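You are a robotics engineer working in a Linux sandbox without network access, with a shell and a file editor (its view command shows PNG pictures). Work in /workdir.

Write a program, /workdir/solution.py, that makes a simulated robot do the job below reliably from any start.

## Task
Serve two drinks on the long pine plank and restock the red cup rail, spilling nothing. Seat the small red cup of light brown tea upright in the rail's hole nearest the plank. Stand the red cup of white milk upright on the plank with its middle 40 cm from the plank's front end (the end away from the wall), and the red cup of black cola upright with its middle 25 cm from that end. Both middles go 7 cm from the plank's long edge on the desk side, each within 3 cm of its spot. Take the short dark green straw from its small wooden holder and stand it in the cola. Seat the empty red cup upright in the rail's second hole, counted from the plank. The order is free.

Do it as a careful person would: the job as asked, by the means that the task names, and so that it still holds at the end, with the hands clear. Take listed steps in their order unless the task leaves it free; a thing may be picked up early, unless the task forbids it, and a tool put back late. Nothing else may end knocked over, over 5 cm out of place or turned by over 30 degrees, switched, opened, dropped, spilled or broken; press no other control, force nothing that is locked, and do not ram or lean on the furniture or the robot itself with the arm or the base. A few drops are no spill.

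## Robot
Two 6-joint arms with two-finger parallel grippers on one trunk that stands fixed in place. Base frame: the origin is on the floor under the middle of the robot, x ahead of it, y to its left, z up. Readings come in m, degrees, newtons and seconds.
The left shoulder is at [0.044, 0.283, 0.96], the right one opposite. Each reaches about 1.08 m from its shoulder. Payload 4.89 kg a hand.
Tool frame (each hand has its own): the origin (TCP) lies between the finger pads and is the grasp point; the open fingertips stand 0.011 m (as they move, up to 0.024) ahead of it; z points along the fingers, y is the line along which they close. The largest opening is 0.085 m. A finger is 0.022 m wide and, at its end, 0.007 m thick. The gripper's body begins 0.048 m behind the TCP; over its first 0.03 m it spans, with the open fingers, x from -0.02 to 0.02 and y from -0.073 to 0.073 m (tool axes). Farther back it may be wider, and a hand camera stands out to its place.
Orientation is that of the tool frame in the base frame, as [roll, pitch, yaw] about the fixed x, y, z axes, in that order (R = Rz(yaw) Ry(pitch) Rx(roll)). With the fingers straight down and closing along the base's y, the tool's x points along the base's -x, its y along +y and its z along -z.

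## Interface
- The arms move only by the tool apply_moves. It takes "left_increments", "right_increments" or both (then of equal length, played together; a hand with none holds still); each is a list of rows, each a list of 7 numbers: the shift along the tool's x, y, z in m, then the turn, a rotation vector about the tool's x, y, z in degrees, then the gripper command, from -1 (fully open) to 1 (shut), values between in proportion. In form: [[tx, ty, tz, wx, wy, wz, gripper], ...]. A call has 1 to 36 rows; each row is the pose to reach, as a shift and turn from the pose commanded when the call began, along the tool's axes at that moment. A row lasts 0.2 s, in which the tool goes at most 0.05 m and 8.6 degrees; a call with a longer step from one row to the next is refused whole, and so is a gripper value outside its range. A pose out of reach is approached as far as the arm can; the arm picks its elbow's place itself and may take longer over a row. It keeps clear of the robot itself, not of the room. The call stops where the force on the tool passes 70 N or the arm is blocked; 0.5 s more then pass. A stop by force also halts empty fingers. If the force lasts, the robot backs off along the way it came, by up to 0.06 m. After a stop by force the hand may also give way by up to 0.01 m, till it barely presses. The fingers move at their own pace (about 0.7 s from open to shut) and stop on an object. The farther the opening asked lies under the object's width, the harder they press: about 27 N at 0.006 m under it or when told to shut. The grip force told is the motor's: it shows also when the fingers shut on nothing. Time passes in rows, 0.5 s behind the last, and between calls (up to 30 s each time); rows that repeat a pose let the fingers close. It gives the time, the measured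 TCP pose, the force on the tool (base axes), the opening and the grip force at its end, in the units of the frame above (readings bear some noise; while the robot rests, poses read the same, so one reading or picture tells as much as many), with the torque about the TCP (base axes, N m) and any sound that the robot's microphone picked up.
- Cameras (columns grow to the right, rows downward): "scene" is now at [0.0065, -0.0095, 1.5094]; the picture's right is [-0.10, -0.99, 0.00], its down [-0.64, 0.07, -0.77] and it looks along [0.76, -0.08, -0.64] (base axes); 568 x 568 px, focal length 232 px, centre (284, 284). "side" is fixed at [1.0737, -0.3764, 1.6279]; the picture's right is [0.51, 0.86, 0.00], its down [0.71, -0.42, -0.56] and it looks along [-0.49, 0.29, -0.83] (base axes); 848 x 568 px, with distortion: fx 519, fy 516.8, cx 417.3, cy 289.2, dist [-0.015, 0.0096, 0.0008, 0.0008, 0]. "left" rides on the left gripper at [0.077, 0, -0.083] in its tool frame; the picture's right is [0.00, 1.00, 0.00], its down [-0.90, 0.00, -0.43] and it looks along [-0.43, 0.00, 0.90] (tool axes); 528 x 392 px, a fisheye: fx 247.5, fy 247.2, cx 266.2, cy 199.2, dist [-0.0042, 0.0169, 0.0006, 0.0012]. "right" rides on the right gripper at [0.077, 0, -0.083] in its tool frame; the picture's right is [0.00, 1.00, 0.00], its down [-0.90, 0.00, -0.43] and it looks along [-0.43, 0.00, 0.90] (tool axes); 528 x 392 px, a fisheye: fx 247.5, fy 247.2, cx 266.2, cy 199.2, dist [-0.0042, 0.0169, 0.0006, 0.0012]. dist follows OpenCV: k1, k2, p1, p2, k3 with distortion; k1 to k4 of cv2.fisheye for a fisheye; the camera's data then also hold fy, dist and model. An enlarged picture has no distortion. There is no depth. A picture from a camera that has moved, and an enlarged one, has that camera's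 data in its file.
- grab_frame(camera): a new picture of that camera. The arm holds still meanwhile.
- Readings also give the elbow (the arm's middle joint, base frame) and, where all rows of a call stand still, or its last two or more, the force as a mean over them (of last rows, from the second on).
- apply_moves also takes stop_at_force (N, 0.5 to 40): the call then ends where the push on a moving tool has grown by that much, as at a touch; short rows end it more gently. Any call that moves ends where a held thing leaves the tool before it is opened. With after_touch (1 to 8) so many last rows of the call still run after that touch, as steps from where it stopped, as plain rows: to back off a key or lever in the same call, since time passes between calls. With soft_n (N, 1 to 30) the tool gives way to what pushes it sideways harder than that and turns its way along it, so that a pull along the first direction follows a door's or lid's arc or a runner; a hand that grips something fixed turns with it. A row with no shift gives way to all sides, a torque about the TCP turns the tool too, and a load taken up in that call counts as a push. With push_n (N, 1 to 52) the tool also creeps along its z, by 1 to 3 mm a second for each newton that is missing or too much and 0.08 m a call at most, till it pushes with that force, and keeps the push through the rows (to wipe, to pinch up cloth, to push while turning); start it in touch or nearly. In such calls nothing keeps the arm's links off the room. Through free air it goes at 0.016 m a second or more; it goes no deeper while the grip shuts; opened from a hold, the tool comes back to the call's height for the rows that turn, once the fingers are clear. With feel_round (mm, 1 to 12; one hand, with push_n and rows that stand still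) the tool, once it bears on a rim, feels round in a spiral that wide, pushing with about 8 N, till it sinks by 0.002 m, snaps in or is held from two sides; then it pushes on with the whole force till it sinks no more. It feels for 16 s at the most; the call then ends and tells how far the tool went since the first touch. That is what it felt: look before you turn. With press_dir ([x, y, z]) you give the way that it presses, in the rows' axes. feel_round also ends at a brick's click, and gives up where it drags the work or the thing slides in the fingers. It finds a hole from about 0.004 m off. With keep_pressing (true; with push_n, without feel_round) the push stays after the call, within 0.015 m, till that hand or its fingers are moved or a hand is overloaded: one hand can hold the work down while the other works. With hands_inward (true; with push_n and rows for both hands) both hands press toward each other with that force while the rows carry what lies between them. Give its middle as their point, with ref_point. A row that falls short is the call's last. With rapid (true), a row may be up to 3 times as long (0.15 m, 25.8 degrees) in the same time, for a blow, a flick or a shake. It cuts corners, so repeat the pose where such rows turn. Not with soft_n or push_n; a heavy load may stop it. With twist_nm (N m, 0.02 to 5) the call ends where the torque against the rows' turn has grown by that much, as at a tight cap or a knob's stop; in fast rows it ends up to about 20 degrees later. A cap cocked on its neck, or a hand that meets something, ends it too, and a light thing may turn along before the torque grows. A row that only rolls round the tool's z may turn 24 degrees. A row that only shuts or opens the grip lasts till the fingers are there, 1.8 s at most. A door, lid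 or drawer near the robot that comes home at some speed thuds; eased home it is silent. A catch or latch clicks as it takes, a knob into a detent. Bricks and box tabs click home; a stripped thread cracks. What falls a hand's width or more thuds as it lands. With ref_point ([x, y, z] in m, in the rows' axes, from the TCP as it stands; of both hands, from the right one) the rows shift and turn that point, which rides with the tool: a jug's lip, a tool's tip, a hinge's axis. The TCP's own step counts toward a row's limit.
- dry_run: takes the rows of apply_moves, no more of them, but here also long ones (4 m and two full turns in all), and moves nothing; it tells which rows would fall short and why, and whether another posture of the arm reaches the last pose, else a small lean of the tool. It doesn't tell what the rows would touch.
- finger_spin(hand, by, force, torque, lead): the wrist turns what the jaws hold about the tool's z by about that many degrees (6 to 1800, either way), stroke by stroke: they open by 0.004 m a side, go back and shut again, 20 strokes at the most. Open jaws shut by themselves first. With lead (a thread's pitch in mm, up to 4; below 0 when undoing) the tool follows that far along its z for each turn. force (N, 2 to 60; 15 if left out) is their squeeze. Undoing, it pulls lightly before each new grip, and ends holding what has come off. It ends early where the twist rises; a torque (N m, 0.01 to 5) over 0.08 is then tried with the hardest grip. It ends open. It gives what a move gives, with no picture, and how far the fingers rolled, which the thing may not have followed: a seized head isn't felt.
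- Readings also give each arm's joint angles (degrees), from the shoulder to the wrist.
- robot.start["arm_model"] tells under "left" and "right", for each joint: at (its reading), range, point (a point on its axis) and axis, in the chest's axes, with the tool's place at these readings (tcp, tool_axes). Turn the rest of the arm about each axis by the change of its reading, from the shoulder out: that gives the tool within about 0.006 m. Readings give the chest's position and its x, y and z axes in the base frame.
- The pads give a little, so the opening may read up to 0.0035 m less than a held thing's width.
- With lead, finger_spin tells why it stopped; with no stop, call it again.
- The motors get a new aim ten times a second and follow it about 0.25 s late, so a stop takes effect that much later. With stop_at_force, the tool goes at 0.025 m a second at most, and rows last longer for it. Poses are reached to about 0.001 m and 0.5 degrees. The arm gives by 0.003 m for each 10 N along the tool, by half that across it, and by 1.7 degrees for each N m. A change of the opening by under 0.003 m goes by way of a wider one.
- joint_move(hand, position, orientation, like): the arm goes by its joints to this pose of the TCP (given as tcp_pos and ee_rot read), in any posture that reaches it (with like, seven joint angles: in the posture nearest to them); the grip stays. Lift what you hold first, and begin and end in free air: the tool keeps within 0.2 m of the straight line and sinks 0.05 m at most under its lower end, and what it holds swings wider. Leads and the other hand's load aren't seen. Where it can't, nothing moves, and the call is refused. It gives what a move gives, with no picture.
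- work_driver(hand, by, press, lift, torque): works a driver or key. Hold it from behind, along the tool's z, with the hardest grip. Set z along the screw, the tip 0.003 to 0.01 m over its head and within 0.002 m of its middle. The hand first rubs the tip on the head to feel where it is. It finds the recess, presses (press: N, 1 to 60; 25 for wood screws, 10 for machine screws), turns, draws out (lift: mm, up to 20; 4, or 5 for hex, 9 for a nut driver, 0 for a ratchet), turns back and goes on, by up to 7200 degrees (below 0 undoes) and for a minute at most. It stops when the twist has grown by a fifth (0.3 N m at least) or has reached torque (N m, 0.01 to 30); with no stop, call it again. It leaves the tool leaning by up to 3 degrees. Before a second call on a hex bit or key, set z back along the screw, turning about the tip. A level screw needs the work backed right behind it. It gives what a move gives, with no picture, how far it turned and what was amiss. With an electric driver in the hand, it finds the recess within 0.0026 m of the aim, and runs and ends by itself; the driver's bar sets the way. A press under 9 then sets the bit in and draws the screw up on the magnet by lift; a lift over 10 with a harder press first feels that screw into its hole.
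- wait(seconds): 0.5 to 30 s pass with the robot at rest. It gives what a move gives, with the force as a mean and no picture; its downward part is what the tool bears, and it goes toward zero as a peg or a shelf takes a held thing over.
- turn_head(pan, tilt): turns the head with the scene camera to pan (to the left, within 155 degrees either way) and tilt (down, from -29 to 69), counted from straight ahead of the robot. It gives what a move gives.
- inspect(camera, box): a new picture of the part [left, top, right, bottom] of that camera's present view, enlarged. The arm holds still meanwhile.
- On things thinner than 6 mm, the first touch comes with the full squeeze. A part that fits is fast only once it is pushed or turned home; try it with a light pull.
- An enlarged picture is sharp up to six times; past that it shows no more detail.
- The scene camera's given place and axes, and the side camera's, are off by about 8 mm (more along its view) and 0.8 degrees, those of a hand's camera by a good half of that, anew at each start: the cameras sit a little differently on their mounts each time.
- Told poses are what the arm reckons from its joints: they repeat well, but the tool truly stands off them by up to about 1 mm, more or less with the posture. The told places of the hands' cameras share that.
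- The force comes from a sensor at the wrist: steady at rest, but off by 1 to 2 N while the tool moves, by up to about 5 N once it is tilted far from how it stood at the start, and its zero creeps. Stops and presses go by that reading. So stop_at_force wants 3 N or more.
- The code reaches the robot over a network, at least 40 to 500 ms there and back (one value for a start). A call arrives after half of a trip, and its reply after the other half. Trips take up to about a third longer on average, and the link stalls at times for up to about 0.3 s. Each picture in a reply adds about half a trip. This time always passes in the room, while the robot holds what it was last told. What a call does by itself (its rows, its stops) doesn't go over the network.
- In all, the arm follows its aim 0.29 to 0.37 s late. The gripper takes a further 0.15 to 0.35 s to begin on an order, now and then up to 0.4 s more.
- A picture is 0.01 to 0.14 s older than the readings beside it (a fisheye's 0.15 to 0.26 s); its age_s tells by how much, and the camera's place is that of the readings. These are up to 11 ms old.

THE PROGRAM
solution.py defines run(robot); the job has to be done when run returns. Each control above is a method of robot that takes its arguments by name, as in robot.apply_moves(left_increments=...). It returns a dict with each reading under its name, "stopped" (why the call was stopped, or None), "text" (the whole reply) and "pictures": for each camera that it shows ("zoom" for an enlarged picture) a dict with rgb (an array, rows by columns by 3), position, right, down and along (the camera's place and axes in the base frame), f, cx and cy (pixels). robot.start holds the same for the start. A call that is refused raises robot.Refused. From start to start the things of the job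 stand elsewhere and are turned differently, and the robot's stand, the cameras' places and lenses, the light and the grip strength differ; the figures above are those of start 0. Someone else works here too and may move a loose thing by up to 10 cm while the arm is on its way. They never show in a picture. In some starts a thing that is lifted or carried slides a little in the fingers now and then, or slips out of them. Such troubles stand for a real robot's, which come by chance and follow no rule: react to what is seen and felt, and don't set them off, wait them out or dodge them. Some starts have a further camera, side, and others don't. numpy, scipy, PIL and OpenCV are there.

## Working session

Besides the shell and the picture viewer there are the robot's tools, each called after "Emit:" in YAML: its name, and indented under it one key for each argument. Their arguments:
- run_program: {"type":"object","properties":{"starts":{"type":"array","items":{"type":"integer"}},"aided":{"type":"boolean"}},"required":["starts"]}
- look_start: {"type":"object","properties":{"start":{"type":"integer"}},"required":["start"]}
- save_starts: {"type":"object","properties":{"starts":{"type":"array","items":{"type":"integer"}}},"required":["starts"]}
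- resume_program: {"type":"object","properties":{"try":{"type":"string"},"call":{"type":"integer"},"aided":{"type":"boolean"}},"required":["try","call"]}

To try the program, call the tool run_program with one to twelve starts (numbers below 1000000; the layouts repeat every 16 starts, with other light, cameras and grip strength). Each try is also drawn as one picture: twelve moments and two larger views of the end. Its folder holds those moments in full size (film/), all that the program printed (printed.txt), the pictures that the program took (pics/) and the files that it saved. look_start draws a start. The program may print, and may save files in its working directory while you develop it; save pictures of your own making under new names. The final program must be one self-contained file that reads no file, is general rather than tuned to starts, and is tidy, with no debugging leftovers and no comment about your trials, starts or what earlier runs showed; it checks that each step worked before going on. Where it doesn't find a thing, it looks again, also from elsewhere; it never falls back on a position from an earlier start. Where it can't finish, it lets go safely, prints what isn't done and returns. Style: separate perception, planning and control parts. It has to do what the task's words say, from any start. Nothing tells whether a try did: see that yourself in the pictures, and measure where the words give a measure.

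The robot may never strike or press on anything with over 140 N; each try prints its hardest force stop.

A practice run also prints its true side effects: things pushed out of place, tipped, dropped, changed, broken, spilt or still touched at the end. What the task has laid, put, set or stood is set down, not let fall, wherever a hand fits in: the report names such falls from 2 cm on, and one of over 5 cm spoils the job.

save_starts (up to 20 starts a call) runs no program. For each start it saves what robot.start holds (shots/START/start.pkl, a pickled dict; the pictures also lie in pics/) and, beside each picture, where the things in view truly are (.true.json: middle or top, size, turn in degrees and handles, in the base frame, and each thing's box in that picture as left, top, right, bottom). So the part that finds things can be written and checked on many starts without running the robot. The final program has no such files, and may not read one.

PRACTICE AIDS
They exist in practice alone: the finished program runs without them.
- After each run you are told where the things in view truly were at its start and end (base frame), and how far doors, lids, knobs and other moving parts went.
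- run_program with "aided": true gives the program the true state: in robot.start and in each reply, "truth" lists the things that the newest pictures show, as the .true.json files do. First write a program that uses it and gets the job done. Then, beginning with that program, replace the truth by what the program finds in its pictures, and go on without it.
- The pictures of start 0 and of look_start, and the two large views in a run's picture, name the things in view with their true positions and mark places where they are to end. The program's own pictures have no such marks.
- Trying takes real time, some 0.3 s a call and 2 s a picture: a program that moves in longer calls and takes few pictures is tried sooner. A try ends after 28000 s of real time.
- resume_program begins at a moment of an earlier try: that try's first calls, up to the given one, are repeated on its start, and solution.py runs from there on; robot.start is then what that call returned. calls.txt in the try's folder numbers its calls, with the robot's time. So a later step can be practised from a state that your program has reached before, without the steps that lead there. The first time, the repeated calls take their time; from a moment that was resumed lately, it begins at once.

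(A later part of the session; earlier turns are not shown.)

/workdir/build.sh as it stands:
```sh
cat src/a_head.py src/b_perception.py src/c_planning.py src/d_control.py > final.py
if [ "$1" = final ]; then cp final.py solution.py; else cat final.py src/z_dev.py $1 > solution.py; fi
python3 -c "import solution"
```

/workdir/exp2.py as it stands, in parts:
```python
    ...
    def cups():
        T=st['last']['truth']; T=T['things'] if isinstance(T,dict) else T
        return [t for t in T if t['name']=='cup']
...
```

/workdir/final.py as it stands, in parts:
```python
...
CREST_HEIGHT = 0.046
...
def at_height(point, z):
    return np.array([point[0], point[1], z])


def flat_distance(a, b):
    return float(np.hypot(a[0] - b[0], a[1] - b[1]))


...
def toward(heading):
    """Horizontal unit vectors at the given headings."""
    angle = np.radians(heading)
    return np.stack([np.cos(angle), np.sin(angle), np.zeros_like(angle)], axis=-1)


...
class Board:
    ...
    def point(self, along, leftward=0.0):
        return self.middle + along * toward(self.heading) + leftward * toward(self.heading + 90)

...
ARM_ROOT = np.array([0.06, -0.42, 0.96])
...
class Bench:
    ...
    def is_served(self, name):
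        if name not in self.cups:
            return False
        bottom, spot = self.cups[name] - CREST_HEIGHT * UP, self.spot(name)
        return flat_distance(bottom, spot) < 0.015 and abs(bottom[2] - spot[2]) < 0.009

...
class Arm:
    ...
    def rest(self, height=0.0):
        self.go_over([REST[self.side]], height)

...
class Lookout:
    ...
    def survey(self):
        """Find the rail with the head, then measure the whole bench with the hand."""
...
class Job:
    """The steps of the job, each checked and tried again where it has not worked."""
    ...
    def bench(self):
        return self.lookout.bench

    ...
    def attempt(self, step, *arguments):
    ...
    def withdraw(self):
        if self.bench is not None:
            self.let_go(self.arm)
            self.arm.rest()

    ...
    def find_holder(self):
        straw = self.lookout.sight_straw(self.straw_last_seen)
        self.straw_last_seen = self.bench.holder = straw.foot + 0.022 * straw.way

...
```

View /workdir/runs/040_start120/film.png

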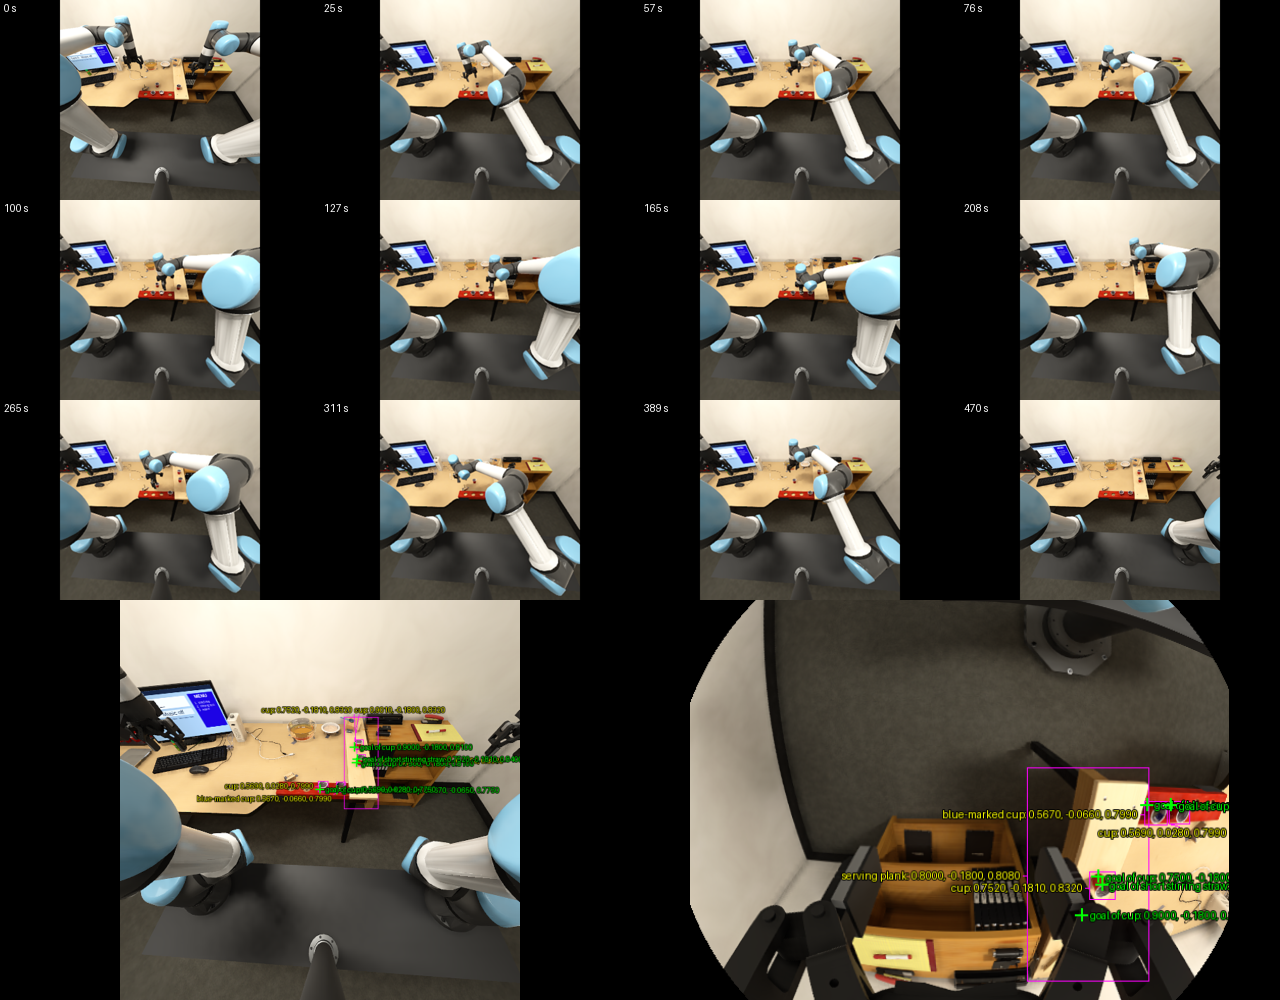

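```bash
cd /workdir && cp -r src bak/src_run040 && awk 'length>100{print FILENAME": "FNR": "length}' src/[a-d]_*.py; python3 -m pyflakes final.py 2>&1 | head; python3 - <<'EOF'
import ast,re
s=open('/workdir/final.py').read(); t=ast.parse(s)
names=[n.name for n in ast.walk(t) if isinstance(n,(ast.FunctionDef,ast.ClassDef))]+[x.id for n in t.body if isinstance(n,ast.Assign) for x in n.targets]
print([n for n in names if len(re.findall(r'\b'+n+r'\b',s))<2])
EOF
grep -h "EXTRA\|TEXT" runs/040_*/trace.txt | cut -c1-220 | head -20; grep -h "calibrate_mount\|find_plank" runs/040_*/trace.txt; for r in runs/040_*; do echo $(grep "find_slide\|find_held_foot\|straw_shows" $r/trace.txt | awk '{print $2 $3 $4}' | tr -d '\n'); done
```

```text
src/d_control.py: 215: 101
python3.13: No module named pyflakes
['run']
    calibrate_mount (0.4 0.3 -7.0 5.3 -2.2 12.3) 0.15 [7, 7, 5, 5, 3, 7]
    find_plank (800.1 -179.0 805.6) 0.02 0.1393
    calibrate_mount (-2.2 -4.0 1.2 11.4 1.7 -5.1) 0.16 [7, 7, 4, 6, 6, 5]
    find_plank (801.0 -229.5 806.4) 0.05 0.1393
    calibrate_mount (2.2 -0.8 7.3 -0.4 0.6 -5.7) 0.14 [7, 7, 7, 5, 4, 7]
    find_plank (801.1 -180.3 807.4) 0.06 0.1392
    calibrate_mount (3.4 0.2 6.6 -0.3 4.0 -2.8) 0.18 [7, 7, 4, 4, 4, 5]
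    find_plank (702.0 -130.6 807.4) 0.02 0.1393
    calibrate_mount (-0.9 -3.6 11.2 -1.7 -9.2 6.7) 0.16 [7, 5, 5, 7, 5, 6]
    find_plank (750.6 -179.8 806.4) 0.11 0.1395
    calibrate_mount (1.6 -0.9 1.3 4.9 5.5 8.8) 0.13 [7, 7, 7, 5, 7, 5]
    find_plank (700.9 -179.6 806.1) 0.02 0.1392
    calibrate_mount (4.9 1.2 1.3 2.1 5.6 4.3) 0.17 [7, 7, 7, 4, 6, 5]
    find_plank (750.7 -179.7 807.7) 0.13 0.1393
    calibrate_mount (-3.9 1.3 5.8 -7.1 -5.4 -6.5) 0.13 [7, 7, 4, 5, 4, 6]
    find_plank (800.7 -179.7 806.9) 0.12 0.1396
    calibrate_mount (0.9 0.4 -0.7 10.4 3.0 1.7) 0.18 [6, 7, 7, 5, 4, 6]
    find_plank (750.6 -180.9 807.9) 0.02 0.1391
    calibrate_mount (-4.5 0.8 2.1 -0.9 3.8 -3.7) 0.12 [7, 7, 5, 5, 4, 6]
    find_plank (701.2 -179.9 807.0) 0.06 0.1393
(1.0)(1.0)(-2.5)(-2.0)(-1.0)(-3.0)(1.0)(0.5)(-0.40.3-2.5)TrueTrue
(0.5)(0.5)(-2.0)(-3.0)(-1.0)(-5.0)(0.0)(0.0)(-0.20.2-2.5)TrueTrue
(0.5)(1.5)(3.5)(0.5)(-1.0)(-1.0)(-0.70.71.5)True(-2.0)(-1.5)True
(1.0)(0.5)(-1.5)(-1.5)(-2.0)(-2.5)(-1.0)(0.5)(-0.0-0.0-1.0)TrueTrue
(0.0)(1.0)(-1.0)(-1.0)(-0.5)(-0.5)(0.0)(0.0)(-0.20.2-1.0)TrueTrue
(0.5)(0.5)(-3.0)(-3.0)(0.5)(1.5)(0.5)(0.5)(-0.20.2-2.5)TrueTrue
(0.5)(0.5)(-2.0)(-2.5)(-2.0)(-2.0)(-1.0)(-1.0)(-0.60.5-1.5)TrueTrue
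(0.5)(0.5)(-3.0)(-4.0)(-4.5)(-4.5)(-3.5)(-1.5)(-0.40.30.5)TrueTrue
(1.5)(1.5)(-2.5)(-2.5)(-2.5)(-2.5)(-1.5)(-1.0)(0.2-0.21.0)TrueTrue
(1.5)(1.5)(-1.5)(-2.0)(-1.0)(-1.5)(0.0)(0.0)(-0.60.5-0.0)TrueTrue
```

```bash
cd /workdir && cat > exp11.py <<'EOF'

def _run(robot):
    job=Job(robot); arm=job.arm
    job.helper.rest(); job.lookout.survey(); bench=job.bench
    job.straw_last_seen = bench.rail.point(bench.rail.length / 2, -0.1); job.find_holder()
    home=bench.cups['empty'].copy()
    for n in ('tea','milk','cola'): job.attempt(job.serve,n) or job.attempt(job.serve,n)
    G=globals(); cp=G['cup_poses']
    for h,lean in ((36,30),(0,30),(70,30),(-90,0),(180,0),(115,10)):
        place=at_height(home+(0.1 if h!=115 else 0.085)*toward(h),bench.desk_height+CREST_HEIGHT)
        G['cup_poses']=lambda b,n,p,l:cp(b,n,p,[lean])
        ok=(job.attempt(job.take_cup,'empty') or job.attempt(job.take_cup,'empty')) and job.attempt(job.put_cup,'empty',place)
        G['cup_poses']=cp
        if not ok: print('COULD NOT PLACE',h); continue
        bench.cups['empty']=home
        for n in range(3):
            if job.attempt(job.serve,'empty'): print('SERVED',h,round(flat_distance(place,ARM_ROOT),3),'try',n,[k for k in bench.cups if not bench.is_served(k)]); break
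        else: print('FAILED',h,place); break
    job.withdraw()
EOF
sh build.sh exp11.py
```

```text
(no output)
```

Emit:
run_program:
  starts: [6,13,9]
  aided: true

```text
start 6: the program ran to its end; ended at 911 s after 558 calls; force stops 0; side effects: none; picture: runs/041_start6/film.png
truly, at the start (base frame, m): blue-marked cup middle [0.649, -0.205, 0.832], turned -102.0 degrees; fourth cup rail hole top [0.567, -0.065, 0.775], turned -90.0 degrees; cup middle [0.569, 0.028, 0.799], turned 10.0 degrees; serving plank top [0.8, -0.18, 0.808], turned -90.0 degrees; cup middle [0.563, 0.116, 0.799], turned -40.0 degrees; short stirring straw middle [0.671, 0.225, 0.791], turned -50.0 degrees; cup middle [0.752, 0.087, 0.774], turned 172.0 degrees; third cup rail hole top [0.569, 0.028, 0.775], turned -90.0 degrees; straw holder middle [0.668, 0.229, 0.764], turned -50.0 degrees
truly, at the end (base frame, m): blue-marked cup middle [0.567, -0.065, 0.799], turned -102.0 degrees; fourth cup rail hole top [0.567, -0.065, 0.775], turned -90.0 degrees; cup middle [0.901, -0.18, 0.832], turned 10.0 degrees; serving plank top [0.8, -0.18, 0.808], turned -90.0 degrees; cup middle [0.752, -0.18, 0.832], turned -38.0 degrees; short stirring straw middle [0.671, 0.225, 0.791], turned -50.0 degrees; cup middle [0.569, 0.028, 0.799], turned 175.0 degrees; third cup rail hole top [0.569, 0.028, 0.775], turned -90.0 degrees
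truly, parts that move: tripod head knob turns from 0 (shut) to 270 (open) degrees: 0 at the start, 0 to 0 on the way, 0 at the end; tripod head plate turns from 0 (shut) to 180 (open) degrees: 0 at the start, 0 to 0 on the way, 0 at the end; hole punch lever turns from 0 (shut) to 20 (open) degrees: -0 at the start, -0 to -0 on the way, -0 at the end
SERVED 36 0.958 try 0 []
SERVED 0 0.94 try 0 []
SERVED 70 0.943 try 0 []
SERVED -90 0.803 try 0 []
SERVED 180 0.78 try 0 []
SERVED 115 0.878 try 0 []

start 13: the program ran to its end; ended at 845 s after 583 calls; force stops 0; side effects: none; picture: runs/041_start13/film.png
truly, at the start (base frame, m): blue-marked cup middle [0.637, -0.209, 0.832], turned -142.0 degrees; fourth cup rail hole top [0.567, -0.065, 0.775], turned -90.0 degrees; cup middle [0.569, 0.028, 0.799], turned 10.0 degrees; serving plank top [0.8, -0.18, 0.808], turned -90.0 degrees; cup middle [0.563, 0.116, 0.799], turned -40.0 degrees; short stirring straw middle [0.671, 0.225, 0.791], turned -50.0 degrees; cup middle [0.754, 0.083, 0.774], turned -79.0 degrees; third cup rail hole top [0.569, 0.028, 0.775], turned -90.0 degrees; straw holder middle [0.668, 0.229, 0.764], turned -50.0 degrees
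truly, at the end (base frame, m): blue-marked cup middle [0.567, -0.065, 0.799], turned -141.0 degrees; fourth cup rail hole top [0.567, -0.065, 0.775], turned -90.0 degrees; cup middle [0.901, -0.18, 0.832], turned 11.0 degrees; serving plank top [0.8, -0.18, 0.808], turned -90.0 degrees; cup middle [0.752, -0.18, 0.832], turned -39.0 degrees; short stirring straw middle [0.671, 0.225, 0.791], turned -50.0 degrees; cup middle [0.568, 0.028, 0.799], turned -104.0 degrees; third cup rail hole top [0.569, 0.028, 0.775], turned -90.0 degrees
truly, parts that move: tripod head knob turns from 0 (shut) to 270 (open) degrees: 0 at the start, 0 to 0 on the way, 0 at the end; tripod head plate turns from 0 (shut) to 180 (open) degrees: 0 at the start, 0 to 0 on the way, 0 at the end; hole punch lever turns from 0 (shut) to 20 (open) degrees: -0 at the start, -0 to -0 on the way, -0 at the end
Setback: the empty cup is no longer under the hand.
SERVED 36 0.957 try 0 []
SERVED 0 0.94 try 0 []
SERVED 70 0.942 try 0 []
SERVED -90 0.803 try 0 []
SERVED 180 0.779 try 0 []
SERVED 115 0.878 try 0 []

start 9: the program ran to its end; ended at 809 s after 551 calls; force stops 0; side effects: none; picture: runs/041_start9/film.png
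truly, at the start (base frame, m): blue-marked cup middle [0.537, -0.159, 0.832], turned -142.0 degrees; fourth cup rail hole top [0.467, -0.015, 0.775], turned -90.0 degrees; cup middle [0.469, 0.078, 0.799], turned 10.0 degrees; serving plank top [0.7, -0.13, 0.808], turned -90.0 degrees; cup middle [0.463, 0.166, 0.799], turned -40.0 degrees; short stirring straw middle [0.571, 0.275, 0.791], turned -50.0 degrees; cup middle [0.694, 0.112, 0.774], turned -129.0 degrees; third cup rail hole top [0.469, 0.078, 0.775], turned -90.0 degrees; straw holder middle [0.568, 0.279, 0.764], turned -50.0 degrees; usb connector middle [0.788, 0.303, 0.755], turned -74.0 degrees; barrel connector middle [0.792, 0.348, 0.755], turned -115.0 degrees
truly, at the end (base frame, m): blue-marked cup middle [0.467, -0.016, 0.799], turned -141.0 degrees; fourth cup rail hole top [0.467, -0.015, 0.775], turned -90.0 degrees; cup middle [0.802, -0.129, 0.832], turned 12.0 degrees; serving plank top [0.7, -0.13, 0.808], turned -90.0 degrees; cup middle [0.652, -0.13, 0.832], turned -39.0 degrees; short stirring straw middle [0.571, 0.275, 0.791], turned -50.0 degrees; cup middle [0.469, 0.078, 0.799], turned -108.0 degrees; third cup rail hole top [0.469, 0.078, 0.775], turned -90.0 degrees
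truly, parts that move: tripod head knob turns from 0 (shut) to 270 (open) degrees: 0 at the start, 0 to 0 on the way, 0 at the end; tripod head plate turns from 0 (shut) to 180 (open) degrees: 0 at the start, 0 to 0 on the way, 0 at the end
SERVED 36 0.928 try 0 []
SERVED 0 0.907 try 0 []
SERVED 70 0.916 try 0 []
SERVED -90 0.767 try 0 []
SERVED 180 0.754 try 0 []
SERVED 115 0.854 try 0 []
```

```bash
cd /workdir && sed -n '1,175p;285,455p' src/d_control.py
```

```text
# --------------------------------------------------------------------------------------------
# Control: moving, gripping and checking
# --------------------------------------------------------------------------------------------

HOVER = 0.04        # height over a cup's place at which the hand pauses for a last look
LANDING = 0.023     # height over its place from which a load is lowered by feel
OVERTRAVEL = 0.008
LOWEST_HANG = 0.016
NUDGES = 0.0035 * np.array([(0, 0, 0), (0, 1, 0), (0, -1, 0), (0, 2, 0), (1, 0, 0), (-1, 0, 0)])
ROW_TIME = 0.2
ACCELERATION = 0.3  # low enough for the drinks to stay calm
STEPS = ("tea", "milk", "cola", "empty", "straw")
ROUNDS = 7


class Setback(Exception):
    """A step did not work out; the scene has to be looked at anew."""


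class OutOfReach(Setback):
    """The arm cannot get to where it is needed."""


class Arm:
    """Smooth moves, touches and pictures with one arm."""

    def __init__(self, robot, side):
        self.robot, self.side = robot, side
        self.root = ARM_ROOT * [1, 1 if side == "right" else -1, 1]
        self.readings = robot.start
        self.pose = self.measured()
        self.asked_opening = WIDEST
        self.camera_place = self.pose.to_tool(robot.start["pictures"][side]["position"])
        self.mount = np.zeros(6)

    def reading(self, name):
        return self.readings[f"{self.side}_{name}"]

    def measured(self):
        return Pose.from_reading(self.reading("tcp_pos"), self.reading("ee_rot"))

    def is_holding(self):
        return (self.reading("finger_force") > 1
                and self.reading("gripper_width") > max(self.asked_opening, 0.002))

    def rows(self, goal, shares):
        rows = []
        for share in shares:
            pose = self.pose.blend(goal, share)
            turn = (self.pose.rotation.inv() * pose.rotation).as_rotvec(degrees=True)
            row = [*self.pose.to_tool(pose.position), *turn, 1 - 2 * self.asked_opening / WIDEST]
            rows.append([float(value) for value in row])
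        return {f"{self.side}_increments": rows}

    def play(self, goal, shares, **options):
        """Go toward the goal by the given shares of the way; tell why it stopped, if it did."""
        try:
            self.readings = self.robot.apply_moves(**self.rows(goal, shares), **options)
        except self.robot.Refused as refusal:
            raise Setback(f"a move was refused: {refusal}") from refusal
        reached, stopped = self.measured(), self.readings["stopped"]
        if stopped and "on the row's line" in stopped:
            way = goal.position - self.pose.position
            goal = self.pose.blend(goal, (reached.position - self.pose.position) @ way
                                   / max(way @ way, 1e-6))
        elif stopped or np.linalg.norm(reached.position - goal.position) > 0.0012:
            halfway = (self.pose.yaw + goal.yaw) / 2
            goal = replace(reached, yaw=halfway + (reached.yaw - halfway + 180) % 360 - 180)
        self.pose = goal
        return stopped

    def can_reach(self, goal):
        with_margin = goal.shifted(0.006 * unit(goal.position - self.root))
        reply = self.robot.dry_run(**self.rows(with_margin, np.linspace(0.2, 1, 5)))
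        return "every row is in reach" in reply["text"]

    def move(self, goal):
        """Go in a straight line, easing in and out, and come to rest."""
        step = 0.02 if self.is_holding() else 0.03
        for _ in range(3):
            distance = np.linalg.norm(goal.position - self.pose.position)
            turn = np.linalg.norm(goal.angles - self.pose.angles)
            if distance < 0.0003 and turn < 0.3:
                return
            easing = np.sqrt(6 * distance / ACCELERATION) / ROW_TIME
            count = int(np.ceil(max(distance / step, turn / 5.3, easing)))
            if count > 34:
                self.move(self.pose.blend(goal, 0.5))
                continue
            times = np.minimum(np.arange(1, count + 3) / count, 1)
            stopped = self.play(goal, times ** 2 * (3 - 2 * times))
            if stopped and not ("left the tool" in stopped and self.is_holding()):
                raise Setback(f"a move was stopped: {stopped}")
        if np.linalg.norm(goal.position - self.pose.position) > 0.004:
            raise OutOfReach("the hand did not get where it was sent")

    def go_over(self, poses, height):
        """Rise and cross to above the first of the poses that is in reach; give that pose."""
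        self.move(self.pose.at_least(height))
        for pose in poses:
            if self.can_reach(pose.at_least(height)):
                with suppress(OutOfReach):
                    self.move(pose.at_least(height))
                    return pose
        raise OutOfReach("no clear pose is in reach")

    def rest(self, height=0.0):
        self.go_over([REST[self.side]], height)

    def feel(self, shift, step):
        """Go by up to `shift`, a `step` each row; tell whether something was touched."""
        count = min(int(np.ceil(np.linalg.norm(shift) / step)), 36)
        shares = np.arange(1, count + 1) / count
        return bool(self.play(self.pose.shifted(shift), shares, stop_at_force=3))

    def set_opening(self, opening):
        if opening != self.asked_opening:
            self.asked_opening = opening
            self.play(self.pose, [1, 1, 1])

    def pinch(self, ready, approach):
        self.set_opening(PINCH_OPENING)
        self.move(ready)
        self.feel(approach, 0.002)
        self.set_opening(0.0)
        if not self.is_holding():
            self.set_opening(PINCH_OPENING)
            raise Setback("the fingers closed on nothing")

    def set_down(self, release):
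        """Lower a pinched thing till it touches, let go and draw the fingers back."""
        self.move(release.shifted(LANDING * UP))
        self.feel(-(LANDING + OVERTRAVEL) * UP, 0.0012)
        self.set_opening(PINCH_OPENING)
        self.move(replace(self.pose, position=self.pose.to_base(-HOVER * UP)))

    def look(self, enlarged=False):
        if enlarged:
            lens = self.robot.start["pictures"][self.side]
            corners = np.array([[-0.4, -0.65], [0.4, 0.15]]) * lens["f"] + [lens["cx"], lens["cy"]]
            reply = self.robot.inspect(camera=self.side, box=corners.astype(int).ravel().tolist())
        else:
            reply = self.robot.grab_frame(camera=self.side)
        pose = self.measured()
        picture = reply["pictures"]["zoom" if enlarged else self.side]
        gripper = Gripper(pose.position, pose.rotation.as_matrix(), self.reading("gripper_width"))
        view = View(dict(picture, position=pose.to_base(self.camera_place)), gripper)
        view.remount(self.mount)
        return view


class Lookout:
    """Takes the cameras to where they see, and keeps the knowledge of the bench up to date."""

    def __init__(self, robot, arm):
        self.robot, self.arm = robot, arm
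        self.bench = None

    def look_from(self, poses, enlarged=False):
        if self.bench is None:
            self.arm.go_over(poses, 0.0)
        else:
            clear = (pose for pose in poses if self.bench.clearance(pose, WIDEST) > 0.02)
            self.arm.move(self.arm.go_over(clear, self.bench.travel_height))
        if self.arm.asked_opening < VIEW_OPENING:
            self.arm.set_opening(VIEW_OPENING)
        return self.arm.look(enlarged)

    def views_from(self, stations, enlarged=False):
        """One view from each station that the arm can get to."""
        for poses in stations:
            with suppress(Setback):
                yield self.look_from(poses, enlarged)

    def head_views(self):
        spots = [near, *self.bench.search_spots(near)]
        for turn, spot in product((0, -50), spots):
            station = viewpoints(spot, 0.33, heading_of(spot - ARM_ROOT) + turn, 20)
            for view in self.views_from([station], enlarged=True):
                bar = find_bar(view, spot, 0.2)
                straw = bar and self.measure_straw(bar.ends.mean(axis=0))
                if straw:
                    self.bench.straw = straw
                    return straw
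        raise Setback("the straw is nowhere in view")

    def straw_is_in_cola(self):
        cup = self.bench.cups["cola"]
        outward = heading_of(cup - ARM_ROOT)
        stations = [viewpoints(cup, 0.2, outward + turn, lean)
                    for turn, lean in ((0, 8), (70, 8), (0, -25))]
        return any(straw_shows_in(view, cup) for view in self.views_from(stations, enlarged=True))


class Job:
    """The steps of the job, each checked and tried again where it has not worked."""

    def __init__(self, robot):
        self.arm = Arm(robot, "right")
        self.helper = Arm(robot, "left")
        self.lookout = Lookout(robot, self.arm)
        self.straw_last_seen = None
        self.undone = list(STEPS)

    @property
    def bench(self):
        return self.lookout.bench

    def work(self):
        self.helper.rest()
        self.lookout.survey()
        self.straw_last_seen = self.bench.rail.point(self.bench.rail.length / 2, -0.1)
        self.attempt(self.find_holder)
        for _ in range(ROUNDS):
            for name in list(self.undone):
                if self.is_due(name) and self.attempt(self.serve, name):
                    self.undone.remove(name)
            if not self.undone:
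                self.undone = [name for name in STEPS if not self.attempt(self.check, name)]
            if not self.undone:
                return

    def is_due(self, name):
        return "cola" not in self.undone if name == "straw" else self.bench.is_spot_free(name)

    def attempt(self, step, *arguments):
        try:
            step(*arguments)
        except Setback as setback:
            print(f"Setback: {setback}.")
            self.let_go(self.arm)
            return False
        return True

    def serve(self, name):
        if name == "straw":
            self.serve_straw()
        elif not self.bench.is_served(name):
            self.serve_cup(name)
        self.check(name)

    def check(self, name):
        if name == "straw":
            if "cola" not in self.bench.cups or not self.lookout.straw_is_in_cola():
                raise Setback("the straw does not stand in the cola")
        else:
            self.lookout.sight_cup(name)
            if not self.bench.is_served(name):
                raise Setback(f"the {name} cup is not on its spot")

    def let_go(self, arm):
        """Put down whatever is still held, and rise clear."""
        if arm.is_holding():
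            while arm.pose.position[2] > self.bench.desk_height + 0.03:
                if arm.feel(-HOVER * UP, 0.002):
                    break
            arm.set_opening(arm.asked_opening + PINCH_OPENING)
        arm.move(arm.pose.at_least(self.bench.travel_height))

    def withdraw(self):
        if self.bench is not None:
            self.let_go(self.arm)
            self.arm.rest()

    def serve_cup(self, name):
        if name == "empty" and name not in self.bench.cups:
            self.attempt(self.right_cup)
        self.lookout.sight_spot(name)
        self.take_cup(name)
        try:
            self.put_cup(name, self.bench.spot(name) + CREST_HEIGHT * UP)
        except Setback:
            if self.arm.is_holding():
                self.put_cup(name, self.bench.cups[name])
            raise

    def right_cup(self):
        """Pick up the empty cup where it lies on its side, and stand it on the plank."""
        arm, bench = self.arm, self.bench
        cup = self.lookout.sight_toppled_cup()
        approach = 0.02 * toward(heading_of(-cup.way))
        self.pinch_or_fetch(righting_grips(bench, cup, approach), approach)
        held = ToppledCup(arm.pose.to_tool(cup.mouth), arm.pose.rotation.inv().apply(cup.way))
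        height = bench.travel_height + HOVER
        arm.go_over([Pose(at_height(arm.pose.position, height), lean=20)], bench.travel_height)
        release = arm.go_over(righting_releases(bench, held), height)
        arm.set_down(release)
        bench.cups["empty"] = release.to_base(held.mouth)

    def pinch_or_fetch(self, grips, approach):
        """Pinch a thing; if it lies out of reach, have the other arm lay it nearer instead."""
        try:
            self.arm.pinch(self.arm.go_over(grips, self.bench.travel_height + HOVER), approach)
        except OutOfReach:
            self.fetch([grip for grip in grips if abs(grip.lean) <= 30], approach)
            raise

    def fetch(self, grips, approach):
        helper, height = self.helper, self.bench.travel_height
        self.arm.rest(height)
        try:
            helper.pinch(helper.go_over(grips, height), approach)
            helper.set_down(helper.go_over(handover_poses(self.bench, helper.pose), height))
        finally:
            self.let_go(helper)
            helper.rest()

    def take_cup(self, name):
        """Measure a cup from above and from close by, and take hold of it."""
        arm, bench, hold = self.arm, self.bench, HOLDS[name]
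        from_above = self.lookout.sight_cup(name)
        grips = cup_poses(bench, name, from_above.centre, (0, 10, 20, 30))
        grip = arm.go_over(grips, bench.travel_height)
        arm.set_opening(hold.opening)
        arm.move(grip.shifted(HOVER * UP))
        from_near = find_rims(arm.look(), from_above.centre, 0.005, 0.01)
        if not from_near:
            raise Setback(f"the {name} cup is no longer under the hand")
        cup = bench.cups[name] = locate([from_above, from_near[0]])
        arm.move(grip.shifted(cup - from_above.centre + HOVER * UP))
        if arm.feel(-HOVER * UP, 0.004):
            raise Setback(f"the fingers met something on their way to the {name} cup")
        arm.set_opening(hold.closing)
        if not arm.is_holding():
            arm.set_opening(hold.opening)
            raise Setback(f"the fingers found no hold on the {name} cup")

    def held_rim(self, name):
        """The held cup's place in the tool frame; one that is felt but not seen hangs low."""
        rim = HOLDS[name].rim_in_tool
        slide = find_slide(self.arm.look(), rim)
        if slide is None and not self.arm.is_holding():
            raise Setback(f"the {name} cup has left the hand")
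        return rim + (LOWEST_HANG if slide is None else slide) * UP

    def put_cup(self, name, place):
        """Carry the held cup to a place, lower it till it stands and let go."""
        arm, bench = self.arm, self.bench
        height = bench.highest_between(arm.pose.position, place, name) + CREST_HEIGHT + HOVER
        release = arm.go_over(cup_poses(bench, name, place, [arm.pose.lean]), height)
        arm.move(release.shifted(HOVER * UP))
        for nudge in NUDGES:
            arm.move(Pose.bringing(self.held_rim(name) + nudge, place + LANDING * UP,
                                   *release.angles))
            touched = arm.feel(-(LANDING + 0.02) * UP, 0.0012)
            if touched and arm.pose.to_base(self.held_rim(name))[2] < place[2] + 0.008:
```

```bash
cd /workdir && cat build.sh && cat src/a_head.py && wc -l src/*
```

```text
cat src/a_head.py src/b_perception.py src/c_planning.py src/d_control.py > final.py
if [ "$1" = final ]; then cp final.py solution.py; else cat final.py src/z_dev.py $1 > solution.py; fi
python3 -c "import solution"
"""Serve milk and cola on the plank, stand the straw in the cola and restock the cup rail.

The right arm does the work and its hand camera does the measuring. Lengths are in metres,
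angles in degrees, and points in the robot's base frame.
"""
from contextlib import suppress
from dataclasses import dataclass, replace
from itertools import product

import cv2
import numpy as np
from scipy import ndimage
from scipy.optimize import least_squares
from scipy.spatial.transform import Rotation

UP = np.array([0.0, 0.0, 1.0])

# The order: how far along the plank each drink goes, and which hole takes the other cups.
FROM_FRONT_END = {"milk": 0.40, "cola": 0.25}
FROM_DESK_EDGE = 0.07
HOLE_NUMBER = {"tea": 0, "empty": 1}

# Sizes of the things. A cup's place is the middle of the bright crest of its rim.
RIM_RADIUS = 0.0245
CREST_RADIUS = 0.0232
CREST_HEIGHT = 0.046
WALL_SLOPE = 11.0
HOLE_RADIUS = 0.0202
HOLE_DEPTH = 0.013
RAIL_HEIGHT = 0.038
STRAW_LENGTH = 0.070
STRAW_WIDTH = 0.006
USUAL_DESK_HEIGHT = 0.75


def unit(vector):
    return vector / np.maximum(np.linalg.norm(vector, axis=-1, keepdims=True), 1e-12)


def at_height(point, z):
    return np.array([point[0], point[1], z])


def flat_distance(a, b):
    return float(np.hypot(a[0] - b[0], a[1] - b[1]))


def heading_of(vector):
    return float(np.degrees(np.arctan2(vector[1], vector[0])))


def toward(heading):
    """Horizontal unit vectors at the given headings."""
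    angle = np.radians(heading)
    return np.stack([np.cos(angle), np.sin(angle), np.zeros_like(angle)], axis=-1)


def fingertip_reach(opening):
    """How far the fingertips stand ahead of the TCP at this opening."""
    return 0.0245 - 0.0135 * (opening / 0.085) ** 2.5


   62 src/a_head.py
  455 src/b_perception.py
  312 src/c_planning.py
  521 src/d_control.py
  229 src/p1.py
   48 src/z_dev.py
 1627 total
```

```bash
cd /workdir && cat -n src/d_control.py | sed -n 1,330p
```

```text
     1	# --------------------------------------------------------------------------------------------
     2	# Control: moving, gripping and checking
     3	# --------------------------------------------------------------------------------------------
     4	
     5	HOVER = 0.04        # height over a cup's place at which the hand pauses for a last look
     6	LANDING = 0.023     # height over its place from which a load is lowered by feel
     7	OVERTRAVEL = 0.008
     8	LOWEST_HANG = 0.016
     9	NUDGES = 0.0035 * np.array([(0, 0, 0), (0, 1, 0), (0, -1, 0), (0, 2, 0), (1, 0, 0), (-1, 0, 0)])
    10	ROW_TIME = 0.2
    11	ACCELERATION = 0.3  # low enough for the drinks to stay calm
    12	STEPS = ("tea", "milk", "cola", "empty", "straw")
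    13	ROUNDS = 7
    14	
    15	
    16	class Setback(Exception):
    17	    """A step did not work out; the scene has to be looked at anew."""
    18	
    19	
    20	class OutOfReach(Setback):
    21	    """The arm cannot get to where it is needed."""
    22	
    23	
    24	class Arm:
    25	    """Smooth moves, touches and pictures with one arm."""
    26	
    27	    def __init__(self, robot, side):
    28	        self.robot, self.side = robot, side
    29	        self.root = ARM_ROOT * [1, 1 if side == "right" else -1, 1]
    30	        self.readings = robot.start
    31	        self.pose = self.measured()
    32	        self.asked_opening = WIDEST
    33	        self.camera_place = self.pose.to_tool(robot.start["pictures"][side]["position"])
    34	        self.mount = np.zeros(6)
    35	
    36	    def reading(self, name):
    37	        return self.readings[f"{self.side}_{name}"]
    38	
    39	    def measured(self):
    40	        return Pose.from_reading(self.reading("tcp_pos"), self.reading("ee_rot"))
    41	
    42	    def is_holding(self):
    43	        return (self.reading("finger_force") > 1
    44	                and self.reading("gripper_width") > max(self.asked_opening, 0.002))
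    45	
    46	    def rows(self, goal, shares):
    47	        rows = []
    48	        for share in shares:
    49	            pose = self.pose.blend(goal, share)
    50	            turn = (self.pose.rotation.inv() * pose.rotation).as_rotvec(degrees=True)
    51	            row = [*self.pose.to_tool(pose.position), *turn, 1 - 2 * self.asked_opening / WIDEST]
    52	            rows.append([float(value) for value in row])
    53	        return {f"{self.side}_increments": rows}
    54	
    55	    def play(self, goal, shares, **options):
    56	        """Go toward the goal by the given shares of the way; tell why it stopped, if it did."""
    57	        try:
    58	            self.readings = self.robot.apply_moves(**self.rows(goal, shares), **options)
    59	        except self.robot.Refused as refusal:
    60	            raise Setback(f"a move was refused: {refusal}") from refusal
    61	        reached, stopped = self.measured(), self.readings["stopped"]
    62	        if stopped and "on the row's line" in stopped:
    63	            way = goal.position - self.pose.position
    64	            goal = self.pose.blend(goal, (reached.position - self.pose.position) @ way
    65	                                   / max(way @ way, 1e-6))
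    66	        elif stopped or np.linalg.norm(reached.position - goal.position) > 0.0012:
    67	            halfway = (self.pose.yaw + goal.yaw) / 2
    68	            goal = replace(reached, yaw=halfway + (reached.yaw - halfway + 180) % 360 - 180)
    69	        self.pose = goal
    70	        return stopped
    71	
    72	    def can_reach(self, goal):
    73	        with_margin = goal.shifted(0.006 * unit(goal.position - self.root))
    74	        reply = self.robot.dry_run(**self.rows(with_margin, np.linspace(0.2, 1, 5)))
    75	        return "every row is in reach" in reply["text"]
    76	
    77	    def move(self, goal):
    78	        """Go in a straight line, easing in and out, and come to rest."""
    79	        step = 0.02 if self.is_holding() else 0.03
    80	        for _ in range(3):
    81	            distance = np.linalg.norm(goal.position - self.pose.position)
    82	            turn = np.linalg.norm(goal.angles - self.pose.angles)
    83	            if distance < 0.0003 and turn < 0.3:
    84	                return
    85	            easing = np.sqrt(6 * distance / ACCELERATION) / ROW_TIME
    86	            count = int(np.ceil(max(distance / step, turn / 5.3, easing)))
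    87	            if count > 34:
    88	                self.move(self.pose.blend(goal, 0.5))
    89	                continue
    90	            times = np.minimum(np.arange(1, count + 3) / count, 1)
    91	            stopped = self.play(goal, times ** 2 * (3 - 2 * times))
    92	            if stopped and not ("left the tool" in stopped and self.is_holding()):
    93	                raise Setback(f"a move was stopped: {stopped}")
    94	        if np.linalg.norm(goal.position - self.pose.position) > 0.004:
    95	            raise OutOfReach("the hand did not get where it was sent")
    96	
    97	    def go_over(self, poses, height):
    98	        """Rise and cross to above the first of the poses that is in reach; give that pose."""
    99	        self.move(self.pose.at_least(height))
   100	        for pose in poses:
   101	            if self.can_reach(pose.at_least(height)):
   102	                with suppress(OutOfReach):
   103	                    self.move(pose.at_least(height))
   104	                    return pose
   105	        raise OutOfReach("no clear pose is in reach")
   106	
   107	    def rest(self, height=0.0):
   108	        self.go_over([REST[self.side]], height)
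   109	
   110	    def feel(self, shift, step):
   111	        """Go by up to `shift`, a `step` each row; tell whether something was touched."""
   112	        count = min(int(np.ceil(np.linalg.norm(shift) / step)), 36)
   113	        shares = np.arange(1, count + 1) / count
   114	        return bool(self.play(self.pose.shifted(shift), shares, stop_at_force=3))
   115	
   116	    def set_opening(self, opening):
   117	        if opening != self.asked_opening:
   118	            self.asked_opening = opening
   119	            self.play(self.pose, [1, 1, 1])
   120	
   121	    def pinch(self, ready, approach):
   122	        self.set_opening(PINCH_OPENING)
   123	        self.move(ready)
   124	        self.feel(approach, 0.002)
   125	        self.set_opening(0.0)
   126	        if not self.is_holding():
   127	            self.set_opening(PINCH_OPENING)
   128	            raise Setback("the fingers closed on nothing")
   129	
   130	    def set_down(self, release):
   131	        """Lower a pinched thing till it touches, let go and draw the fingers back."""
   132	        self.move(release.shifted(LANDING * UP))
   133	        self.feel(-(LANDING + OVERTRAVEL) * UP, 0.0012)
   134	        self.set_opening(PINCH_OPENING)
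   135	        self.move(replace(self.pose, position=self.pose.to_base(-HOVER * UP)))
   136	
   137	    def look(self, enlarged=False):
   138	        if enlarged:
   139	            lens = self.robot.start["pictures"][self.side]
   140	            corners = np.array([[-0.4, -0.65], [0.4, 0.15]]) * lens["f"] + [lens["cx"], lens["cy"]]
   141	            reply = self.robot.inspect(camera=self.side, box=corners.astype(int).ravel().tolist())
   142	        else:
   143	            reply = self.robot.grab_frame(camera=self.side)
   144	        pose = self.measured()
   145	        picture = reply["pictures"]["zoom" if enlarged else self.side]
   146	        gripper = Gripper(pose.position, pose.rotation.as_matrix(), self.reading("gripper_width"))
   147	        view = View(dict(picture, position=pose.to_base(self.camera_place)), gripper)
   148	        view.remount(self.mount)
   149	        return view
   150	
   151	
   152	class Lookout:
   153	    """Takes the cameras to where they see, and keeps the knowledge of the bench up to date."""
   154	
   155	    def __init__(self, robot, arm):
   156	        self.robot, self.arm = robot, arm
   157	        self.bench = None
   158	
   159	    def look_from(self, poses, enlarged=False):
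   160	        if self.bench is None:
   161	            self.arm.go_over(poses, 0.0)
   162	        else:
   163	            clear = (pose for pose in poses if self.bench.clearance(pose, WIDEST) > 0.02)
   164	            self.arm.move(self.arm.go_over(clear, self.bench.travel_height))
   165	        if self.arm.asked_opening < VIEW_OPENING:
   166	            self.arm.set_opening(VIEW_OPENING)
   167	        return self.arm.look(enlarged)
   168	
   169	    def views_from(self, stations, enlarged=False):
   170	        """One view from each station that the arm can get to."""
   171	        for poses in stations:
   172	            with suppress(Setback):
   173	                yield self.look_from(poses, enlarged)
   174	
   175	    def head_views(self):
   176	        yield View(self.robot.grab_frame(camera="scene")["pictures"]["scene"])
   177	        self.arm.rest()
   178	        for pan in (0, 35, -35):
   179	            self.robot.turn_head(pan=pan, tilt=50)
   180	            yield View(self.robot.grab_frame(camera="scene")["pictures"]["scene"])
   181	
   182	    def survey(self):
   183	        """Find the rail with the head, then measure the whole bench with the hand."""
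   184	        ahead = np.array([0.7, 0.0, USUAL_DESK_HEIGHT + RAIL_HEIGHT])
   185	        rails = filter(None, (find_rail(view, ahead, 0.7) for view in self.head_views()))
   186	        for attempt, rail in enumerate(rails):
   187	            try:
   188	                self.measure_bench(rail, list(self.views_from(survey_viewpoints(rail, attempt))))
   189	                return
   190	            except Setback as setback:
   191	                print(f"Looking again: {setback}.")
   192	        raise Setback("the rail and the plank were not found")
   193	
   194	    def measure_bench(self, rail, views):
   195	        around = rail.point(-0.05, -0.12) + 0.04 * UP
   196	        rims = group_rings([rim for view in views for rim in find_rims(view, around, 0.4, 0.06)])
   197	        holes = group_rings([hole for view in views
   198	                             for hole in find_holes(view, rail.middle, 0.26)])
   199	        rims = [group for group in rims if len(group) > 1]
   200	        holes = [group for group in holes if len(group) > 2]
   201	        if not holes or len(rims) + len(holes) < 4:
   202	            raise Setback("too few cups and holes were seen")
   203	        self.arm.mount, misfit = calibrate_mount(views, rims + holes)
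   204	        holes, cups = list(map(locate, holes)), list(map(locate, rims))
   205	        rail = find_rail(views[0], at_height(rail.middle, np.median(holes, axis=0)[2]), 0.35)
   206	        plank = rail and find_plank(views, guess_plank(rail))
   207	        holes = plank and holes_in_order(rail, holes, cups)
   208	        if misfit > 1 or not holes or len(holes) < len(HOLE_NUMBER):
   209	            raise Setback("the views of the rail and the plank do not agree")
   210	        self.bench = Bench(rail, plank, holes, {})
   211	        for cup in cups:
   212	            self.identify(cup)
   213	
   214	    def identify(self, place, turn=0):
   215	        """Look into the cup near a place and note it; give its contents and rim, if one is there."""
   216	        stations = [overhead_viewpoints(place, self.bench.rail.heading + turn)]
   217	        for view in self.views_from(stations, enlarged=True):
   218	            for rim in find_rims(view, place, 0.03, 0.03):
   219	                if rim.centre[2] > self.bench.desk_height + CREST_HEIGHT / 2:
   220	                    name = contents_of(rim)
   221	                    self.bench.cups[name] = rim.centre
   222	                    return name, rim
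   223	        return None, None
   224	
   225	    def sight_cup(self, name):
   226	        """Look down on a cup, and search for it if it is not where it was."""
   227	        last = self.bench.cups.pop(name, None)
   228	        if last is not None:
   229	            for turn in (0, -60):
   230	                found, rim = self.identify(last, turn)
   231	                if found == name:
   232	                    return rim
   233	                if found is None:
   234	                    break
   235	        spots = self.bench.search_spots(self.bench.rail.middle if last is None else last)
   236	        for spot in spots if last is None else [last, *spots]:
   237	            station = viewpoints(spot, 0.3, self.bench.rail.heading - 45, -GAZE_LEAN)
   238	            for view in self.views_from([station]):
   239	                around = at_height(spot, self.bench.rail.middle[2] + 0.04)
   240	                for seen in find_rims(view, around, 0.22, 0.05):
   241	                    known = self.bench.cups.values()
   242	                    if all(flat_distance(seen.centre, cup) > 0.02 for cup in known):
   243	                        found, rim = self.identify(seen.centre)
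   244	                        if found == name:
   245	                            return rim
   246	        raise Setback(f"the {name} cup is not standing anywhere in view")
   247	
   248	    def sight_toppled_cup(self):
   249	        """Search the desk and the plank for a toppled cup, and look down on it."""
   250	        bench, rail = self.bench, self.bench.rail
   251	        for spot in bench.search_spots(rail.middle):
   252	            for view in self.views_from([viewpoints(spot, 0.3, rail.heading - 45, -GAZE_LEAN)]):
   253	                for seen in find_toppled_cups(view, bench.ground_under(spot), 0.2, rail):
   254	                    ground = bench.ground_under(seen.mouth)
   255	                    for closer in self.views_from([overhead_viewpoints(seen.mouth, 45)], True):
   256	                        for cup in find_toppled_cups(closer, ground, 0.075, rail):
   257	                            return cup
   258	        raise Setback("no toppled cup is in view")
   259	
   260	    def sight_spot(self, name):
   261	        """Check that a cup's spot is free, and measure it anew if it is a hole."""
   262	        spot = self.bench.spot(name)
   263	        for turn in (0, -45, -90):
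   264	            view = self.look_from(overhead_viewpoints(spot + HOLE_DEPTH * UP,
   265	                                                      self.bench.rail.heading + turn))
   266	            if find_rims(view, spot + CREST_HEIGHT * UP, 2 * RIM_RADIUS + 0.01, 0.015):
   267	                raise Setback("another cup stands on the spot")
   268	            if name not in HOLE_NUMBER:
   269	                return
   270	            for hole in find_holes(view, spot + HOLE_DEPTH * UP, 0.01):
   271	                top = view.slide(hole.centre, self.bench.rail.middle[2])
   272	                self.bench.holes[HOLE_NUMBER[name]] = top
   273	                return
   274	        raise Setback("the hole does not look free")
   275	
   276	    def measure_straw(self, near):
   277	        outward = heading_of(near - ARM_ROOT)
   278	        stations = [viewpoints(near, 0.2, outward + turn, 20) for turn in (45, -45, 0)]
   279	        bars = [find_bar(view, near, 0.09) for view in self.views_from(stations, enlarged=True)]
   280	        bars = list(filter(None, bars))
   281	        return locate_straw(bars) if len(bars) > 1 else None
   282	
   283	    def sight_straw(self, near):
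   284	        """Search for the straw outward from a place, and measure how it stands or lies."""
   285	        spots = [near, *self.bench.search_spots(near)]
   286	        for turn, spot in product((0, -50), spots):
   287	            station = viewpoints(spot, 0.33, heading_of(spot - ARM_ROOT) + turn, 20)
   288	            for view in self.views_from([station], enlarged=True):
   289	                bar = find_bar(view, spot, 0.2)
   290	                straw = bar and self.measure_straw(bar.ends.mean(axis=0))
   291	                if straw:
   292	                    self.bench.straw = straw
   293	                    return straw
   294	        raise Setback("the straw is nowhere in view")
   295	
   296	    def straw_is_in_cola(self):
   297	        cup = self.bench.cups["cola"]
   298	        outward = heading_of(cup - ARM_ROOT)
   299	        stations = [viewpoints(cup, 0.2, outward + turn, lean)
   300	                    for turn, lean in ((0, 8), (70, 8), (0, -25))]
   301	        return any(straw_shows_in(view, cup) for view in self.views_from(stations, enlarged=True))
   302	
   303	
   304	class Job:
   305	    """The steps of the job, each checked and tried again where it has not worked."""
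   306	
   307	    def __init__(self, robot):
   308	        self.arm = Arm(robot, "right")
   309	        self.helper = Arm(robot, "left")
   310	        self.lookout = Lookout(robot, self.arm)
   311	        self.straw_last_seen = None
   312	        self.undone = list(STEPS)
   313	
   314	    @property
   315	    def bench(self):
   316	        return self.lookout.bench
   317	
   318	    def work(self):
   319	        self.helper.rest()
   320	        self.lookout.survey()
   321	        self.straw_last_seen = self.bench.rail.point(self.bench.rail.length / 2, -0.1)
   322	        self.attempt(self.find_holder)
   323	        for _ in range(ROUNDS):
   324	            for name in list(self.undone):
   325	                if self.is_due(name) and self.attempt(self.serve, name):
   326	                    self.undone.remove(name)
   327	            if not self.undone:
   328	                self.undone = [name for name in STEPS if not self.attempt(self.check, name)]
   329	            if not self.undone:
   330	                return
```

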